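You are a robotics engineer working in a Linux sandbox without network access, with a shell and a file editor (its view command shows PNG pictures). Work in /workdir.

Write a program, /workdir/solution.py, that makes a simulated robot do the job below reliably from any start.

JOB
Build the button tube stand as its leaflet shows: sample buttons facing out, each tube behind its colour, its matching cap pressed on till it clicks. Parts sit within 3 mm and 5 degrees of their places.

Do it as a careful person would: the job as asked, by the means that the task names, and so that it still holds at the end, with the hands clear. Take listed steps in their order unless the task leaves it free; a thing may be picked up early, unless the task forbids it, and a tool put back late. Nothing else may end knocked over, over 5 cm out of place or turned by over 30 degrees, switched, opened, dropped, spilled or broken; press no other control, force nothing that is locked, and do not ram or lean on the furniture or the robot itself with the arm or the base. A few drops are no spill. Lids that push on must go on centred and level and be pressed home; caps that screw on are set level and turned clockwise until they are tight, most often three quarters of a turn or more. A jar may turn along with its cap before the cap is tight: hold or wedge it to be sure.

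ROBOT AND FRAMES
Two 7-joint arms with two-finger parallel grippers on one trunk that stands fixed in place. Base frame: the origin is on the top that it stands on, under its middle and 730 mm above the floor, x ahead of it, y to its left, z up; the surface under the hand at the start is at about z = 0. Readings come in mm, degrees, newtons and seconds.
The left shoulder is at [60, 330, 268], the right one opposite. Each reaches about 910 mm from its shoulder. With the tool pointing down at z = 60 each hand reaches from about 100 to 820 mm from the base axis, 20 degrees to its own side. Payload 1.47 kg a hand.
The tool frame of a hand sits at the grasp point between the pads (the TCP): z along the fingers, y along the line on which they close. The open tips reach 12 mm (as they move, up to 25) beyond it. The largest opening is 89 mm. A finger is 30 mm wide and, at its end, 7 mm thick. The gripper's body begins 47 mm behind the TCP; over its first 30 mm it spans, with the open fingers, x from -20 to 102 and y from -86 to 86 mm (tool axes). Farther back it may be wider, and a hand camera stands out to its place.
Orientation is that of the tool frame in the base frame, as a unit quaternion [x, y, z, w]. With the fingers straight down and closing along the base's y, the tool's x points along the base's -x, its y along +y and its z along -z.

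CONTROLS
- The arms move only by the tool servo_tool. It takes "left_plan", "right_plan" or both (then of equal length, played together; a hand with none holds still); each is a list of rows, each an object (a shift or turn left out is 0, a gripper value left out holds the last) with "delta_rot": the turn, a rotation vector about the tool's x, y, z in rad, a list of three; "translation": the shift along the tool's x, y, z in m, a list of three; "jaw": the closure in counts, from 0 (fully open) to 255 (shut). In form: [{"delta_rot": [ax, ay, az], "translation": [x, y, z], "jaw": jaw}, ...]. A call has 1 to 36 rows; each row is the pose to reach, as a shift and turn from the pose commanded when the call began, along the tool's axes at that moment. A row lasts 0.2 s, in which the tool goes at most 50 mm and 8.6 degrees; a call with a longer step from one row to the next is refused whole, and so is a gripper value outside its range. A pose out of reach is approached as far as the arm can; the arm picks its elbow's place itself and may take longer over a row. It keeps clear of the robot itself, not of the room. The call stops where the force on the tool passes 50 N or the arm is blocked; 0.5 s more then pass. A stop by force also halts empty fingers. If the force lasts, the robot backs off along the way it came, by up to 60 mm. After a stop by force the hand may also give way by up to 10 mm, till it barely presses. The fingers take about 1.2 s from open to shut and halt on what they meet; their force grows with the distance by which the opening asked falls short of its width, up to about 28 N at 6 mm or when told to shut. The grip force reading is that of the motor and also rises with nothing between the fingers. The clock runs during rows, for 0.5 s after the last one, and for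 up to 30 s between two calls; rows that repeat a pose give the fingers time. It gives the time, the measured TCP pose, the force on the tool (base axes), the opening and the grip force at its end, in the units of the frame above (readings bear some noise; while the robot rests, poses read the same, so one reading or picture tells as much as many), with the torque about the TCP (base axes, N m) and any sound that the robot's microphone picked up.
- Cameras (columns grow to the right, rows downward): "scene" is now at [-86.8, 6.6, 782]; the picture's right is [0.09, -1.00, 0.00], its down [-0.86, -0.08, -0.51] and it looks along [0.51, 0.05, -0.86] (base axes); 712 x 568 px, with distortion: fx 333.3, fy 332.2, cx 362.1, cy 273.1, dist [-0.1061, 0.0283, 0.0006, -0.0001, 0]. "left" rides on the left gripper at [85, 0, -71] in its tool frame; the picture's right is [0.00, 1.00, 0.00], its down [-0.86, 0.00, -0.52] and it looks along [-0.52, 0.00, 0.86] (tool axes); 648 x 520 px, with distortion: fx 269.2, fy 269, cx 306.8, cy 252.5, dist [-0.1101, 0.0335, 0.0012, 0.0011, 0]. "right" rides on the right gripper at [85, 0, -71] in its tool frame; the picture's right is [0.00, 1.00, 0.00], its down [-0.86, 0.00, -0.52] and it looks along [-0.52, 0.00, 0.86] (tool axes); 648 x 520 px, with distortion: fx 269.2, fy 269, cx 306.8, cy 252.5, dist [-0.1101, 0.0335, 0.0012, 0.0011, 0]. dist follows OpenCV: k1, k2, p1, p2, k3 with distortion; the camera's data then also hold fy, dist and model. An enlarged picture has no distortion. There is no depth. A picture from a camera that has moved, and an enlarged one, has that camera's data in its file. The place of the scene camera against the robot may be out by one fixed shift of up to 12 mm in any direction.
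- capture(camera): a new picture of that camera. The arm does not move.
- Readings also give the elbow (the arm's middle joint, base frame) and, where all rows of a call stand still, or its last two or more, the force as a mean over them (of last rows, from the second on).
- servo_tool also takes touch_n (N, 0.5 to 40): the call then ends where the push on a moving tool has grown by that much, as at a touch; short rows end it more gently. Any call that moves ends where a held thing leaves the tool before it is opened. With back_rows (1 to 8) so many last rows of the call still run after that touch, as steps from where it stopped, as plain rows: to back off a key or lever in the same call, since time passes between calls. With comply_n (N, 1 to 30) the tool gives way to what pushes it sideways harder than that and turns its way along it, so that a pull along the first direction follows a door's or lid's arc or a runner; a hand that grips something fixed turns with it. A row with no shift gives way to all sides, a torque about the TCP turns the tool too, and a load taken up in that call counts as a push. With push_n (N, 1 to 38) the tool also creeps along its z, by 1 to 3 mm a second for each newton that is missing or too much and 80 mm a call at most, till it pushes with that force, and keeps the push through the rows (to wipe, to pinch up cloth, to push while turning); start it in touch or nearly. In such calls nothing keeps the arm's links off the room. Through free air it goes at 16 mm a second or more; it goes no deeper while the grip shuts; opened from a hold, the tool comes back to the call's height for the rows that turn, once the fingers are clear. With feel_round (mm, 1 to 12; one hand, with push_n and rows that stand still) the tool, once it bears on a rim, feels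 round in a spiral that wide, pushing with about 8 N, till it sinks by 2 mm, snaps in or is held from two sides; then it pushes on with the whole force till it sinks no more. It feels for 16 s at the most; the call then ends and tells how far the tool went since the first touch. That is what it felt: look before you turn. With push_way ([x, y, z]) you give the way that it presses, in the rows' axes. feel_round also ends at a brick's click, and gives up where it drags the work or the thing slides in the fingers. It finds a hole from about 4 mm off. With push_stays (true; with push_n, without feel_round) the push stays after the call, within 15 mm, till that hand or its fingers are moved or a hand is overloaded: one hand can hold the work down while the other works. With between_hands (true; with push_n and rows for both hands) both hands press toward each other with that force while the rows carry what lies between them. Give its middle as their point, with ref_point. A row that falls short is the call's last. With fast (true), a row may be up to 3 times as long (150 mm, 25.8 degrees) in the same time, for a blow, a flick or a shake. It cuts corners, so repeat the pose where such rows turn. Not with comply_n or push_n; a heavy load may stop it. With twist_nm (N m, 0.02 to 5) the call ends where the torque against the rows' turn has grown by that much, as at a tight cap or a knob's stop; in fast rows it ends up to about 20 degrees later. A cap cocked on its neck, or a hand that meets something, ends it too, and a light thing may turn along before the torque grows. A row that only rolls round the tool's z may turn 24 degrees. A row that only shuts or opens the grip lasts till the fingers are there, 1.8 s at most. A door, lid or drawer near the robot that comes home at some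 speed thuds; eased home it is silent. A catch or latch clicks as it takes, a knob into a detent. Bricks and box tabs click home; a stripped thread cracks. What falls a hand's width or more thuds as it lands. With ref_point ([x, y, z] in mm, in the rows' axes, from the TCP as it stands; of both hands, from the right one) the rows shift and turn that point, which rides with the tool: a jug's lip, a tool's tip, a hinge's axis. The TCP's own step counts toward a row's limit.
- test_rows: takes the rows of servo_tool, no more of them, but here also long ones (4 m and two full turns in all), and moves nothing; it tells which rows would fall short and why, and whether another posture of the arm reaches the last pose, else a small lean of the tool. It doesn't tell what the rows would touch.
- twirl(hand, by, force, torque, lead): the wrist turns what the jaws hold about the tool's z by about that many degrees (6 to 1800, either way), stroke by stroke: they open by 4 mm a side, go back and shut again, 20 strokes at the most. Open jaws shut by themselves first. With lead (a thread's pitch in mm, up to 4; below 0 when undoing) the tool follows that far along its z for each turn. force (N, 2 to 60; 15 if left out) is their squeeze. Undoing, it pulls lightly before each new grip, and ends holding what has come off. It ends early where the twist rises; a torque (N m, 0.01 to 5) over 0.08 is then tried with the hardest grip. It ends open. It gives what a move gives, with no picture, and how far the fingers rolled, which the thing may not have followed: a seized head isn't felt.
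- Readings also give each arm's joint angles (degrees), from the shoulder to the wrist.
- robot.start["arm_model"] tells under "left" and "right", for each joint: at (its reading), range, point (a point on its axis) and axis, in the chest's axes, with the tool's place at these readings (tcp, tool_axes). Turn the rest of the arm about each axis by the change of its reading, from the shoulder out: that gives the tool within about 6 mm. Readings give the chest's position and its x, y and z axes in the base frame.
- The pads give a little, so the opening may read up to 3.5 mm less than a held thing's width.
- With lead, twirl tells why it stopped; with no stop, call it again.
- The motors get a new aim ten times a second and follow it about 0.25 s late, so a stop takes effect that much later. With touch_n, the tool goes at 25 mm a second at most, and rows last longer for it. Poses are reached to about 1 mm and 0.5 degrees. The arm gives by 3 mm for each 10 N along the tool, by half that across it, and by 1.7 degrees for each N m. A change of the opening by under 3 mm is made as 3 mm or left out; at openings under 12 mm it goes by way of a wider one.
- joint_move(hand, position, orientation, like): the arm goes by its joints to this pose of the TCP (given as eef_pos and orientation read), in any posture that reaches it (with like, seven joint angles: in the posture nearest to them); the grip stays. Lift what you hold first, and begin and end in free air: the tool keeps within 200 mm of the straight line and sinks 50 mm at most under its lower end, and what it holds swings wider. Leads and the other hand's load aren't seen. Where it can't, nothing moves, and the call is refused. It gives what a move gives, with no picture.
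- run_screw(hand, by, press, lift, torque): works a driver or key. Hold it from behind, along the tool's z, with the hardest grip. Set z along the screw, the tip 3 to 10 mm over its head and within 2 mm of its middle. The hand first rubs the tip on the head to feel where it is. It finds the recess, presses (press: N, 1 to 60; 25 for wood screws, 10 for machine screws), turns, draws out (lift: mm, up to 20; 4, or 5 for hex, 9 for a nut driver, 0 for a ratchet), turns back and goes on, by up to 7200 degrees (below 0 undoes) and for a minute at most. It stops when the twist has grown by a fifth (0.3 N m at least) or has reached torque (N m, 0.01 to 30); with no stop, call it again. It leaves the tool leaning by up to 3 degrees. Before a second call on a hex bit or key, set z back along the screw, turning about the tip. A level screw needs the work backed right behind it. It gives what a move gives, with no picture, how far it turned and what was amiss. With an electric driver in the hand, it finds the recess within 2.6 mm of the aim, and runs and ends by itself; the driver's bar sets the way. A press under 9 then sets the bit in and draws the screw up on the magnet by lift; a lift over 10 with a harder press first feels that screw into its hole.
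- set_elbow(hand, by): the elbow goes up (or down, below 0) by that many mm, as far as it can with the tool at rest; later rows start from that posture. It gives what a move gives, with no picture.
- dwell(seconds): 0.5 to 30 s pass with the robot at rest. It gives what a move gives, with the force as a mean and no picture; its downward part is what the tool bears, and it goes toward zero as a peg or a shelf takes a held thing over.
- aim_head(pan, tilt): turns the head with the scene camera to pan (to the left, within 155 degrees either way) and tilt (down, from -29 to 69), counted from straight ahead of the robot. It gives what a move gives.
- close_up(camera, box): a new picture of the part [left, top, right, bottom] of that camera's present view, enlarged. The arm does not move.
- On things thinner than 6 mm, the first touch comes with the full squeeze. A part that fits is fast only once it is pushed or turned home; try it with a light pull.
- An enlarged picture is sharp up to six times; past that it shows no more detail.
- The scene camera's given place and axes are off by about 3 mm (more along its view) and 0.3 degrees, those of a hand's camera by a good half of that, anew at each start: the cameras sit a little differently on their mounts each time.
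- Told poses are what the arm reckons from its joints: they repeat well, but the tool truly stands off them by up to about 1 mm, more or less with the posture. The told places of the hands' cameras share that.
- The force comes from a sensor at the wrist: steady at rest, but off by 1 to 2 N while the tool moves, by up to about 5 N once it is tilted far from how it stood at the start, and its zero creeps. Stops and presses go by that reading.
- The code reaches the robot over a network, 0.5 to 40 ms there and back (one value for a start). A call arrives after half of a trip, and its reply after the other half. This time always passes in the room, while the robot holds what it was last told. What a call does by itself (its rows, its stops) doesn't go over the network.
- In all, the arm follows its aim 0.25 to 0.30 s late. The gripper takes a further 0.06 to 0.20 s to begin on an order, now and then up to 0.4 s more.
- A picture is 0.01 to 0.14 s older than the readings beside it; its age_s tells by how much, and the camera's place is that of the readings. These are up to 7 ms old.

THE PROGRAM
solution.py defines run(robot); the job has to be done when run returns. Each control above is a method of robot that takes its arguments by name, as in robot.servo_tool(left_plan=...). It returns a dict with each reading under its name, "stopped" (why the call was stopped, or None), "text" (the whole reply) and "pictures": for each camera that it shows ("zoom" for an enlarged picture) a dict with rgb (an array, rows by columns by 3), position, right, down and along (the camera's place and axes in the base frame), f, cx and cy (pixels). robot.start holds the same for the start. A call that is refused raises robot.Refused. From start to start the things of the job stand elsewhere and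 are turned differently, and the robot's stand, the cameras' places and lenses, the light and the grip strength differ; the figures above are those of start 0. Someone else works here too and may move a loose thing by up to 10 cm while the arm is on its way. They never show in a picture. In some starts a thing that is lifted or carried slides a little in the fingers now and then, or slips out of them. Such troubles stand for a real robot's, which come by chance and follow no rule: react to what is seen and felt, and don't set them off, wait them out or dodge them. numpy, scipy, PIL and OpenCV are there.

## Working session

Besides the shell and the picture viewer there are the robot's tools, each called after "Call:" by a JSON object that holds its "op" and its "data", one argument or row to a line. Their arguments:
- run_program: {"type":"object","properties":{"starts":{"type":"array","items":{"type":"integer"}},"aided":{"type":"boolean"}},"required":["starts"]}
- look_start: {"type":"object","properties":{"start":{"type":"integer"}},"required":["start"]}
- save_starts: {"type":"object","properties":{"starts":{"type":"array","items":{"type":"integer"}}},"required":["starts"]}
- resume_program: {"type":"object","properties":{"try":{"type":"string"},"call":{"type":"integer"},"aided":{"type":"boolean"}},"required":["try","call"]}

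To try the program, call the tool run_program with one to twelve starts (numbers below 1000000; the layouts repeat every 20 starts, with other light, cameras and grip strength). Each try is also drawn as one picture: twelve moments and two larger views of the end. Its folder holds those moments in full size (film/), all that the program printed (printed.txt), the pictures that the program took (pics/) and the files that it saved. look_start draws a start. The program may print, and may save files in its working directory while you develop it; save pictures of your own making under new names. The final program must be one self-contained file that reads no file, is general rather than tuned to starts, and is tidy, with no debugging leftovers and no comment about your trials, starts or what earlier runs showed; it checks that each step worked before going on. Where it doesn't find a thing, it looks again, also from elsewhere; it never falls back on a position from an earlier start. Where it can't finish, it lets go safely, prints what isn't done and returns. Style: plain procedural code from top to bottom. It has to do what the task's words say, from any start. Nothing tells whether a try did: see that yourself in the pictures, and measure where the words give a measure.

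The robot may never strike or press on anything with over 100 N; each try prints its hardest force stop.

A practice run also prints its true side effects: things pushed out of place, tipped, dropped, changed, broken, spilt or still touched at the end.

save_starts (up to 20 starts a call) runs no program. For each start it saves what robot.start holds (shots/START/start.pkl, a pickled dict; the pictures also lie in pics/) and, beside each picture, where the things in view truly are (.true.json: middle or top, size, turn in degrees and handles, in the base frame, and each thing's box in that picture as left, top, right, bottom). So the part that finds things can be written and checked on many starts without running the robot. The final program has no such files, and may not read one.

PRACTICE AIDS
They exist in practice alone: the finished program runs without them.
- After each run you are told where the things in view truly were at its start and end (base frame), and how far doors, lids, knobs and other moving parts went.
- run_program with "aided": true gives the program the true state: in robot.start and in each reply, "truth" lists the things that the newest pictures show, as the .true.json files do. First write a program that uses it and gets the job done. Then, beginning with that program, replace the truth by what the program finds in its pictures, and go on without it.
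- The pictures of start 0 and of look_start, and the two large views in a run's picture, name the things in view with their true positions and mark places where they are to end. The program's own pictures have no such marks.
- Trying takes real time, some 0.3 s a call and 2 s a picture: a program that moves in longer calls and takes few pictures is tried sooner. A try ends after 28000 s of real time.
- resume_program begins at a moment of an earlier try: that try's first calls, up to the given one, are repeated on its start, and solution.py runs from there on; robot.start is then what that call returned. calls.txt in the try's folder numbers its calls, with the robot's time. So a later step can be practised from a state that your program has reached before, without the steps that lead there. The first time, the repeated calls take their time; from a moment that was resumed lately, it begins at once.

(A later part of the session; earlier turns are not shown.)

View /workdir/start0/pics/000_scene.png

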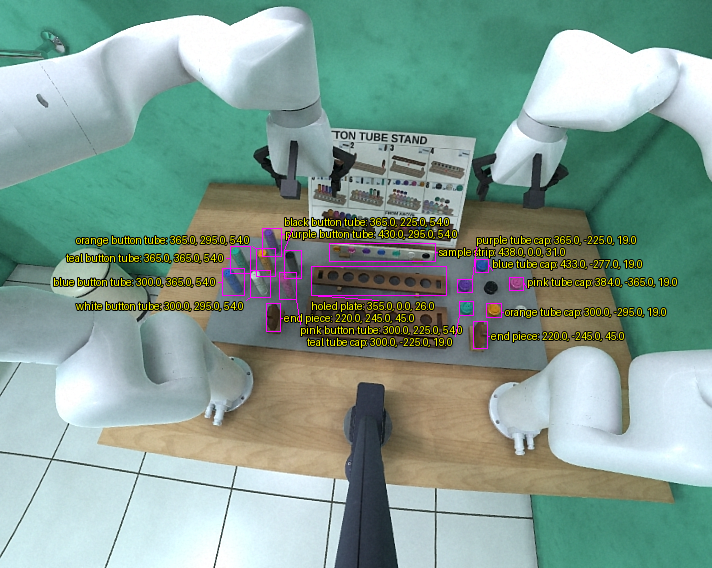

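```bash
cd /workdir && ls runs && ls runs/015_start18 | head -100 && head -150 runs/015_start18/log.txt | cut -c1-220
```

```text
002_start0
003_start6
004_start0
005_start0
006_start0
007_start0
008_start0
009_start0
011_start1
011_start10
011_start6
012_start11
012_start12
012_start13
012_start14
012_start15
012_start2
012_start3
012_start4
012_start5
012_start7
012_start8
012_start9
013_start0
014_start16
014_start17
015_start18
015_start19
015_start20
015_start21
015_start22
015_start23
001__find_base_scene.pkl
002__survey_scene.pkl
003__survey_left.pkl
004__survey_right.pkl
005__read_samples_scene.pkl
006_end_piece_pick_right.pkl
007_end_piece_set_in_right.pkl
008_end_piece_check_seated_right.pkl
009_end_piece_pick_right.pkl
010_end_piece_set_in_right.pkl
011_end_piece_check_seated_right.pkl
012_holed_plate_pick_right.pkl
013_holed_plate_set_in_right.pkl
014_holed_plate_check_seated_right.pkl
015_sample_strip_pick_right.pkl
016_sample_strip_set_in_right.pkl
017_sample_strip_check_seated_right.pkl
018_blue_tube_pick_left.pkl
019_blue_tube_set_in_left.pkl
020_blue_tube_check_seated_left.pkl
021_purple_tube_pick_left.pkl
022_purple_tube_set_in_left.pkl
023_purple_tube_check_seated_left.pkl
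024_pink_tube_pick_left.pkl
025_pink_tube_set_in_left.pkl
026_pink_tube_check_seated_left.pkl
027_orange_tube_pick_left.pkl
028_orange_tube_set_in_left.pkl
029_orange_tube_check_seated_left.pkl
030_black_tube_pick_right.pkl
031_black_tube_set_in_right.pkl
032_black_tube_check_seated_right.pkl
033_white_tube_pick_left.pkl
034_white_tube_set_in_left.pkl
035_white_tube_check_seated_left.pkl
036_teal_tube_pick_left.pkl
037_teal_tube_set_in_left.pkl
038_teal_tube_check_seated_left.pkl
039_blue_cap_pick_right.pkl
040_blue_cap_set_in_right.pkl
041_blue_cap_check_seated_right.pkl
042_purple_cap_pick_right.pkl
043_purple_cap_set_in_right.pkl
044_purple_cap_check_seated_right.pkl
045_pink_cap_pick_right.pkl
046_pink_cap_set_in_right.pkl
047_pink_cap_check_seated_right.pkl
048_orange_cap_pick_right.pkl
049_orange_cap_set_in_right.pkl
050_orange_cap_check_seated_right.pkl
051_black_cap_pick_right.pkl
052_black_cap_set_in_right.pkl
053_black_cap_check_seated_right.pkl
054_white_cap_pick_right.pkl
055_white_cap_set_in_right.pkl
056_white_cap_check_seated_right.pkl
057_teal_cap_pick_right.pkl
058_teal_cap_set_in_right.pkl
059_teal_cap_check_seated_right.pkl
060_final_<module>_scene.pkl
calls.txt
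film
film.png
log.txt
pics
printed.txt
solution.py
  1 l 2.4 joint at [299.6 450.3 330.1] hd 90.1 ln 0.2 F [0.2, -0.1, 0.1] w 88.7 J [ -27  -41    0  135    0   86 -117]   
  2 r 5.0 joint at [ 300.1 -450.4  330.2] hd 270.2 ln 0.2 F [0.2, 0.2, 0.1] w 88.7 J [ -27  -41    0  135    0   86 -117]   
   pic 3 001__find_base_scene
   search base score 0.63 [294.93 -85.67  21.  ] no truth
   pic 4 002__survey_scene
  5 l 8.9 joint at [395.  164.4 300.1] hd 180.0 ln 0.4 F [0.0, 0.1, 0.2] w 88.7 J [ 26 -20   0 125   0  75  26]   
  6 l 9.6 servo at [395.  164.4 300.1] hd 180.0 ln 0.2 F [0.0, 0.1, 0.1] w 88.7 J [ 26 -20   0 125   0  75  26]   
   pic 7 003__survey_left
  8 l 13.2 joint at [299.8 450.5 329.8] hd 90.1 ln 0.2 F [0.2, 0.0, 0.2] w 88.7 J [ -27  -41    0  135    0   86 -117]   
  9 r 16.2 joint at [ 394.9 -335.7  300.3] hd 179.9 ln 0.2 F [0.0, -0.2, 0.0] w 88.7 J [ -1 -28   0 132   0  77  -1]   
  10 r 16.9 servo at [ 394.8 -335.5  300.2] hd 180.0 ln 0.2 F [0.1, -0.1, 0.0] w 88.7 J [ -1 -28   0 132   0  77  -1]   
   pic 11 004__survey_right
   track base score 0.71 sup 0.91 moved [-0.97 -0.5  -0.  ] no truth
   track base score 0.59 sup 0.64 moved [ -3.86 -12.96  -0.  ] no truth
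   search holed plate score 0.64 [405.  -98.8  26. ] err [-0.   1.2 -0. ] yaw -0.03 tilt 0.0/0
   search sample strip score 0.58 [489.66 -98.33  31.  ] err [3.66 1.65 0.  ] yaw -0.32 tilt 0.0/0
   search blue tube score 0.39 [349.62 266.19  54.  ] err [-0.38  1.19 -0.  ] yaw 0.00 tilt 0.0/0
   search purple tube score 0.50 [479.39 197.77  54.  ] err [-0.61  2.77 -0.  ] yaw 0.00 tilt 0.0/0
   search pink tube score 0.35 [350.02 126.14  54.  ] err [ 0.02  1.14 -0.  ] yaw 0.00 tilt 0.0/0
   search orange tube score 0.25 [414.29 196.22  54.  ] err [-0.71  1.22  0.  ] yaw 0.00 tilt 0.0/0
   search black tube score 0.55 [414.24 125.77  54.  ] err [-0.76  0.77 -0.  ] yaw 0.00 tilt 0.0/0
   search white tube score 0.41 [350.05 196.58  54.  ] err [0.05 1.58 0.  ] yaw 0.00 tilt 0.0/0
   search teal tube score 0.29 [414.16 266.41  54.  ] err [-0.84  1.41  0.  ] yaw 0.00 tilt 0.0/0
   search end piece score 0.56 [269.59 145.77  44.5 ] err [-0.41  0.77 -0.5 ] yaw 1.13 tilt 0.0/0
   search end piece score 0.52 [ 270.4  -343.91   44.5 ] err [ 0.4   1.09 -0.5 ] yaw 0.32 tilt 0.0/0
   search blue cap score 0.59 [ 479.04 -393.08   19.  ] err [-0.96  1.92  0.  ] yaw 0.00 tilt 0.0/0
   search purple cap score 0.59 [ 414.61 -323.28   19.  ] err [-0.39  1.72  0.  ] yaw 0.00 tilt 0.0/0
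   search pink cap score 0.57 [ 414.76 -462.28   19.  ] err [-0.24  2.72 -0.  ] yaw 0.00 tilt 0.0/0
   search orange cap score 0.73 [ 349.87 -393.38   19.  ] err [-0.13  1.62 -0.  ] yaw 0.00 tilt 0.0/0
   search black cap score 0.76 [ 415.01 -393.28   19.  ] no truth
   search white cap score 0.52 [ 350.08 -462.74   19.  ] no truth
   search teal cap score 0.63 [ 350.07 -323.38   19.  ] err [ 0.07  1.62 -0.  ] yaw 0.00 tilt 0.0/0
   pic 12 005__read_samples_scene
   samples True (array([0, 1, 2, 3, 4, 5, 6]), array([4, 5, 6, 0, 1, 2, 3])) shift [ -5.26 -12.86   2.74] {'left': array([ 84.4 ,  -0.96, -68.61]), 'right': array([ 84.72,   0.17, -68.21])}
== end piece
  13 r 29.6 servo at [270.2 145.4 154.7] hd 181.1 ln 0.1 F [-0.1, -0.2, 0.1] w 40.9 J [ 25  19  44 112 -16  56  76]   
  14 r 32.7 servo at [270.  146.  110.8] hd 181.1 ln 0.1 F [-0.1, -0.1, 0.1] w 40.9 J [ 28  23  42 114 -20  50  79] {'touch_n': 6}  
   pic 15 006_end_piece_pick_right
   track end piece score 0.70 sup 0.90 moved [-0.64 -0.55 -0.  ] err [-1.05  0.22 -0.5 ] yaw 0.77 tilt 0.0/0
  16 r 33.6 servo at [268.8 144.9 110.7] hd 180.6 ln 0.1 F [0.1, 0.0, 0.2] w 40.9 J [ 28  23  42 114 -20  50  80]   
  17 r 35.6 servo at [269.  144.8  74.8] hd 180.7 ln 0.1 F [0.0, 0.2, 0.1] w 40.3 J [ 30  27  39 116 -24  45  82] {'touch_n': 6}  
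  18 r 37.1 servo at [269.  144.8  74.7] hd 180.7 ln 0.1 F [0.1, 0.1, 0.0] w 11.9 J [ 30  27  39 116 -24  45  82]   
  19 r 38.0 servo at [268.9 145.3 110.4] hd 180.7 ln 0.1 F [0.0, 0.0, -0.3] w 11.9 J [ 28  23  41 114 -20  50  79]   
  20 r 40.2 servo at [260.7  55.  110. ] hd 179.8 ln 0.2 F [0.0, 0.1, -0.3] w 11.9 J [ 17   5  45 134  -5  42  66]   
   pic 21 007_end_piece_set_in_right
   hold end piece [-0.43 -0.01 30.27] err [-0.75  0.14 -0.27] yaw -0.34 tilt 0.4/1
   track base score 0.62 sup 0.89 moved [-0.65 -0.68 -0.  ] no truth
   stand True base [289.46 -99.82  21.  ] no truth
  22 r 41.6 servo at [301.3  53.3 110.5] hd 180.1 ln 0.3 F [-0.1, 0.0, -0.3] w 11.9 J [ 16   9  42 130  -9  44  64]   
  23 r 43.5 servo at [301.4  53.6  85.8] hd 180.1 ln 0.2 F [0.1, 0.1, 0.7] w 11.9 J [ 17  13  41 131 -13  41  67] {'touch_n': 5} stopped in row 2 (right hand): the force on the tool changed by as muc 
  24 r 45.4 servo at [301.4  53.6  85.7] hd 180.1 ln 0.2 F [0.0, 0.1, 0.1] w 26.1 J [ 17  13  41 131 -13  41  67]   
  25 r 46.6 servo at [301.6  52.8 130.3] hd 180.1 ln 0.2 F [0.0, -0.1, -0.1] w 26.1 J [ 16   6  43 129  -6  47  62]   
   pic 26 008_end_piece_check_seated_right
   track base score 0.61 sup 0.93 moved [ 0.15  0.42 -0.  ] no truth
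   stand True base [289.61 -99.4   21.  ] no truth
   check end piece True err [-0.77  0.63 -0.  ] yaw 0.14 tilt 0.0/0
== end piece
  27 r 47.6 servo at [301.3  53.4 154.8] hd 180.1 ln 0.2 F [-0.2, 0.1, 0.1] w 26.1 J [ 15   3  43 127  -3  51  60]   
  28 r 50.3 servo at [ 270.3 -343.9  153.4] hd 180.3 ln 0.3 F [0.0, 0.0, 0.1] w 40.0 J [ -2 -54  -2 170  -2  64  -3]   
  29 r 52.5 servo at [ 270.9 -344.3  110.6] hd 180.3 ln 0.2 F [0.0, 0.1, 0.2] w 40.0 J [ -2 -48  -2 175  -2  53  -3] {'touch_n': 6}  
   pic 30 009_end_piece_pick_right
   track end piece score 0.67 sup 0.87 moved [-0.6 -0.8 -0. ] err [-0.2   0.29 -0.5 ] yaw 0.16 tilt 0.0/0
  31 r 53.5 servo at [ 270.6 -345.4  110.8] hd 180.2 ln 0.2 F [0.0, 0.1, 0.2] w 40.0 J [ -2 -48  -2 175  -2  53  -3]   
  32 r 55.4 servo at [ 270.2 -345.    76. ] hd 180.3 ln 0.2 F [0.0, 0.0, 0.3] w 40.0 J [ -2 -41  -3 179  -2  43  -3] {'touch_n': 6}  
  33 r 57.4 servo at [ 270.2 -345.    75.9] hd 180.3 ln 0.2 F [0.0, 0.0, 0.3] w 11.9 J [ -2 -41  -3 179  -2  43  -3]   
  34 r 58.3 servo at [ 269.7 -343.9  110.6] hd 180.3 ln 0.1 F [0.1, 0.0, -0.4] w 11.9 J [ -2 -49  -2 176  -2  54  -3]   
  35 r 59.6 servo at [ 260.  -252.2  111.6] hd 180.3 ln 0.2 F [0.1, -0.3, -0.3] w 11.9 J [ 13 -48  10 175  10  53  14]   
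   pic 36 010_end_piece_set_in_right
   hold end piece [-0.7  -0.   31.47] err [-0.74 -0.15  0.13] yaw 0.30 tilt 0.4/0
   track base score 0.52 sup 0.85 moved [-0.48 -0.46 -0.  ] no truth
   stand True base [289.13 -99.86  21.  ] no truth
  37 r 61.1 servo at [ 302.5 -253.1  111.5] hd 180.3 ln 0.2 F [0.1, 0.1, 0.0] w 11.9 J [ 10 -35   9 168   7  47  12]   
  38 r 63.0 servo at [ 302.4 -252.8   86.8] hd 180.3 ln 0.2 F [-0.1, 0.1, 0.7] w 11.9 J [ 10 -30  10 170   8  40  12] {'touch_n': 5} stopped in row 2 (right hand): the force on the tool changed by as muc 
  39 r 64.1 servo at [ 302.4 -252.8   86.8] hd 180.3 ln 0.2 F [0.1, 0.2, 0.1] w 26.1 J [ 10 -30  10 170   8  40  12]   
  40 r 65.3 servo at [ 302.1 -252.9  131.7] hd 180.3 ln 0.1 F [0.0, 0.0, -0.2] w 26.1 J [ 10 -38   9 166   7  52  12]   
   pic 41 011_end_piece_check_seated_right
   track base score 0.53 sup 0.93 moved [ 0.2  -0.02 -0.  ] no truth
   stand True base [289.33 -99.87  21.  ] no truth
   check end piece True err [-1.35  0.15 -0.  ] yaw 0.12 tilt 0.0/0
== holed plate
  42 r 66.3 servo at [ 301.7 -253.   154.9] hd 180.2 ln 0.1 F [0.1, 0.0, 0.0] w 26.1 J [  9 -41   8 164   7  57  12]   
  43 r 69.2 servo at [406.  -99.3 154.8] hd 89.7 ln 0.2 F [0.0, 0.0, 0.2] w 67.6 J [ -8  -6  41 135   5  50 120]   
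  44 r 73.0 servo at [404.8 -99.2  74.3] hd 89.8 ln 0.2 F [0.3, -0.1, 0.5] w 67.6 J [ -7   6  40 140  -7  35 129] {'touch_n': 6}  
   pic 45 012_holed_plate_pick_right
   track holed plate score 0.70 sup 0.93 moved [-0.69 -0.42 -0.  ] err [-0.7   0.78 -0.  ] yaw 0.11 tilt 0.0/0
  46 r 74.0 servo at [404.6 -99.7  74.1] hd 89.8 ln 0.3 F [0.0, 0.0, 0.3] w 67.6 J [ -7   6  40 140  -7  35 129]   
  47 r 76.0 servo at [404.7 -99.5  38.9] hd 89.8 ln 0.1 F [0.0, 0.1, 0.2] w 67.6 J [ -4  13  36 140 -15  30 135] {'touch_n': 6}  
  48 r 77.8 servo at [404.5 -99.6  38.8] hd 89.8 ln 0.3 F [-0.7, 0.0, 2.1] w 51.9 J [ -4  13  36 140 -16  30 136]   
  49 r 79.4 servo at [404.2 -99.7 120.3] hd 90.3 ln 0.4 F [0.1, 0.1, -0.7] w 51.9 J [ -6  -1  40 138   2  44 122]   
  50 r 80.3 servo at [372.  -99.8 120. ] hd 90.2 ln 0.2 F [0.1, 0.1, -0.8] w 51.9 J [ -4  -8  40 143   7  43 121]   
   pic 51 013_holed_plate_set_in_right
   hold holed plate [-0.5  -0.02 12.85] err [-0.94  0.66  0.15] yaw 0.15 tilt 0.5/0
   track base score 0.49 sup 0.95 moved [ 0.48  0.18 -0.  ] no truth
   stand True base [289.81 -99.69  21.  ] no truth
  52 r 81.8 servo at [301.6 -99.9 119.3] hd 90.2 ln 0.2 F [-0.3, 0.0, -0.9] w 51.9 J [  2 -22  43 153  21  46 118]   
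  53 r 83.9 servo at [301.5 -99.8  90.4] hd 90.2 ln 0.2 F [-0.2, -0.2, 0.6] w 51.9 J [  0 -16  46 155  19  39 120] {'touch_n': 5} stopped in row 2 (right hand): the force on the tool changed by as muc 
  54 r 85.0 servo at [301.5 -99.8  90.4] hd 90.2 ln 0.2 F [0.0, 0.0, 0.3] w 66.4 J [  0 -16  46 155  19  39 120]   
  55 r 86.2 servo at [301.8 -99.7 135.8] hd 90.2 ln 0.3 F [0.1, 0.0, 0.1] w 66.4 J [  2 -24  42 152  21  49 117]   
   pic 56 014_holed_plate_check_seated_right
   track base score 0.54 sup 0.89 moved [ 0.09 -0.21 -0.  ] no truth
   stand True base [289.9  -99.89  21.  ] no truth
   check holed plate True err [-0.1   0.13 -0.  ] yaw 0.13 tilt 0.0/0
== sample strip
  57 r 87.2 servo at [ 301.7 -100.2  155.1] hd 90.2 ln 0.3 F [0.1, -0.1, -0.2] w 66.4 J [  3 -27  40 150  21  54 117]   
  58 r 88.7 servo at [488.  -99.  154.4] hd 89.7 ln 0.2 F [-0.2, 0.1, 0.2] w 30.4 J [-10  10  40 120  -8  53 125]   
  59 r 91.8 servo at [486.6 -98.2  90.8] hd 89.7 ln 0.2 F [0.0, 0.1, 0.2] w 30.4 J [ -7  17  36 123 -15  44 130] {'touch_n': 6}  
   pic 60 015_sample_strip_pick_right
   track sample strip score 0.83 sup 0.84 moved [-0.5   0.43  0.  ] err [-0.84  2.09  0.  ] yaw 0.12 tilt 0.0/0
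  61 r 92.8 servo at [486.9 -98.2  91.1] hd 89.7 ln 0.2 F [0.0, 0.1, 0.2] w 30.4 J [ -7  17  36 123 -15  44 130]   
  62 r 94.7 servo at [486.7 -97.7  55.5] hd 90.2 ln 0.3 F [0.1, 0.0, 0.3] w 30.4 J [ -5  22  33 124 -19  38 132] {'touch_n': 6}  
  63 r 96.0 servo at [486.7 -97.7  55.4] hd 90.2 ln 0.3 F [0.2, -0.1, 0.3] w 10.4 J [ -5  22  33 124 -19  38 132]   
  64 r 97.6 servo at [486.9 -97.7 148.7] hd 90.2 ln 0.2 F [0.1, 0.0, -0.6] w 10.4 J [ -8  11  37 120  -8  52 124]   
  65 r 99.9 servo at [ 231.8 -100.5  148.9] hd 90.2 ln 0.2 F [0.1, 0.0, -0.4] w 10.4 J [ 12 -40  41 158  30  59 119]   
   pic 66 016_sample_strip_set_in_right
   hold sample strip [-0.1  -2.11 24.49] err [-0.18  1.59 -0.59] yaw 0.14 tilt 0.4/0
   track holed plate score 0.54 sup 0.93 moved [-0.21  0.32 -0.  ] err [-0.31  0.46 -0.  ] yaw 0.32 tilt 0.0/0
   stand True base [289.69 -99.61  21.  ] no truth
  67 r 101.2 servo at [ 254.7 -100.3  149. ] hd 90.2 ln 0.3 F [0.1, 0.0, -0.6] w 10.4 J [  8 -36  41 155  28  56 117]   
  68 r 102.6 servo at [253.8 -98.9  94.9] hd 90.6 ln 3.2 F [0.0, 0.2, -0.7] w 10.4 J [  8 -28  45 162  33  41 114]   
  69 r 103.7 servo at [252.6 -99.5  79.3] hd 90.6 ln 3.1 F [-0.3, 0.2, -0.3] w 10.4 J [  8 -24  47 162  33  37 114] {'touch_n': 4}  
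  70 r 104.5 servo at [ 253.4 -102.3   78. ] hd 90.5 ln 3.2 F [-0.1, 3.7, 1.2] w 10.4 J [  8 -24  46 163  34  37 114] {'touch_n': 6}  
  71 r 105.5 servo at [ 252.7 -101.4   66.8] hd 90.4 ln 0.5 F [1.9, 1.5, 0.3] w 10.4 J [  5 -21  51 162  29  35 118] {'touch_n': 8}  
  72 r 106.9 servo at [ 252.2 -101.3   66. ] hd 90.4 ln 0.2 F [-0.1, -0.2, 0.3] w 14.5 J [  4 -21  51 162  29  35 119]   
  73 r 108.1 servo at [ 252.  -101.5  111.5] hd 90.4 ln 0.2 F [0.0, -0.1, 0.1] w 14.5 J [  8 -31  45 159  30  48 117]   
   pic 74 017_sample_strip_check_seated_right
   track holed plate score 0.47 sup 0.89 moved [ 0.37 -2.2  -0.  ] err [ 0.06  0.26 -0.  ] yaw 0.45 tilt 0.0/0
   stand True base [ 290.06 -101.84   21.  ] no truth
   check sample strip True err [ 0.06  0.88 -0.  ] yaw 0.45 tilt 0.0/0
== blue tube
  75 r 109.6 servo at [ 252.8 -102.   205.2] hd 90.3 ln 0.1 F [0.1, -0.1, 0.0] w 14.5 J [  9 -42  36 150  25  68 117]   
  76 r 114.9 joint at [ 300.1 -450.2  329.6] hd 269.8 ln 0.1 F [0.2, 0.2, 0.2] w 14.5 J [ -27  -41    0  135    0   86 -117]   
  77 l 116.5 joint at [349.8 266.  204.5] hd 90.5 ln 0.2 F [0.4, 0.2, 0.2] w 88.7 J [ 13 -34   0 151   0  63 -77]   
  78 l 117.6 servo at [349.4 266.1 155.2] hd 90.5 ln 0.2 F [-0.1, 0.0, 0.7] w 42.3 J [ 13 -30  -1 157   0  52 -77]   
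  79 l 118.9 servo at [349.2 266.1 135. ] hd 90.5 ln 0.2 F [0.3, -0.3, -0.1] w 42.3 J [ 13 -27  -1 159  -1  48 -76] {'touch_n': 6}  
   pic 80 018_blue_tube_pick_left
   track blue tube score 0.59 sup 0.79 moved [ 0.06 -1.69 -0.  ] err [-0.32 -0.5  -0.  ] yaw 0.00 tilt 0.0/0
  81 l 119.8 servo at [350.1 264.5 134.6] hd 90.5 ln 0.1 F [-0.1, -0.2, 0.3] w 42.3 J [ 13 -27  -1 159   0  48 -76]   
  82 l 121.8 servo at [349.3 264.7  99.7] hd 90.5 ln 0.1 F [0.1, -0.1, 0.5] w 42.3 J [ 14 -22  -1 162  -1  40 -76] {'touch_n': 6}  
  83 l 122.9 servo at [349.3 264.7  99.7] hd 90.5 ln 0.1 F [-0.1, -0.2, 0.7] w 28.1 J [ 14 -22  -1 162  -1  40 -76]   
  84 l 124.7 servo at [349.6 264.8 201.4] hd 90.5 ln 0.2 F [0.1, -0.2, -0.1] w 28.1 J [ 14 -34  -1 152  -1  62 -76]   
  85 l 127.4 servo at [364.5 -59.1 201.2] hd 90.5 ln 0.1 F [-0.3, 0.2, 0.2] w 28.1 J [ 28   7  24 114  -3  60 -35]   
  86 l 128.5 servo at [301.9 -59.7 200.2] hd 90.5 ln 0.1 F [0.0, 0.1, -0.3] w 28.1 J [ 31   0  27 122   0  58 -32]   
   pic 87 019_blue_tube_set_in_left
   hold blue tube [-0.01 -0.01 45.7 ] err [ 0.8   0.25 -0.49] yaw 0.00 tilt 0.4/0
   track holed plate score 0.35 sup 0.86 moved [ 0.75  0.75 -0.  ] err [ 0.81  1.01 -0.  ] yaw 0.70 tilt 0.0/0
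   stand True holed plate [ 302.81 -100.99   78.  ] err [ 0.81  1.01 -0.  ] yaw 0.70 tilt 0.0/0
  88 l 129.9 servo at [ 302.7 -101.2  200.8] hd 90.5 ln 0.1 F [-0.2, 0.2, 0.3] w 28.1 J [ 33   7  29 114  -4  60 -26]   
  89 l 134.5 servo at [ 302.2 -101.5  109.2] hd 90.5 ln 0.1 F [0.1, 0.1, 1.0] w 28.1 J [ 34  15  27 121 -10  46 -22] {'touch_n': 5} stopped in row 5 (left hand): the force on the tool changed by as much 
  90 l 135.6 servo at [ 302.1 -101.5  109.1] hd 90.5 ln 0.1 F [0.0, 0.1, 0.6] w 42.9 J [ 34  15  27 121 -10  46 -22]   
  91 l 136.8 servo at [ 302.8 -100.7  154.5] hd 90.5 ln 0.1 F [-0.1, -0.1, 0.5] w 42.9 J [ 33  11  28 118  -6  53 -24]   
```

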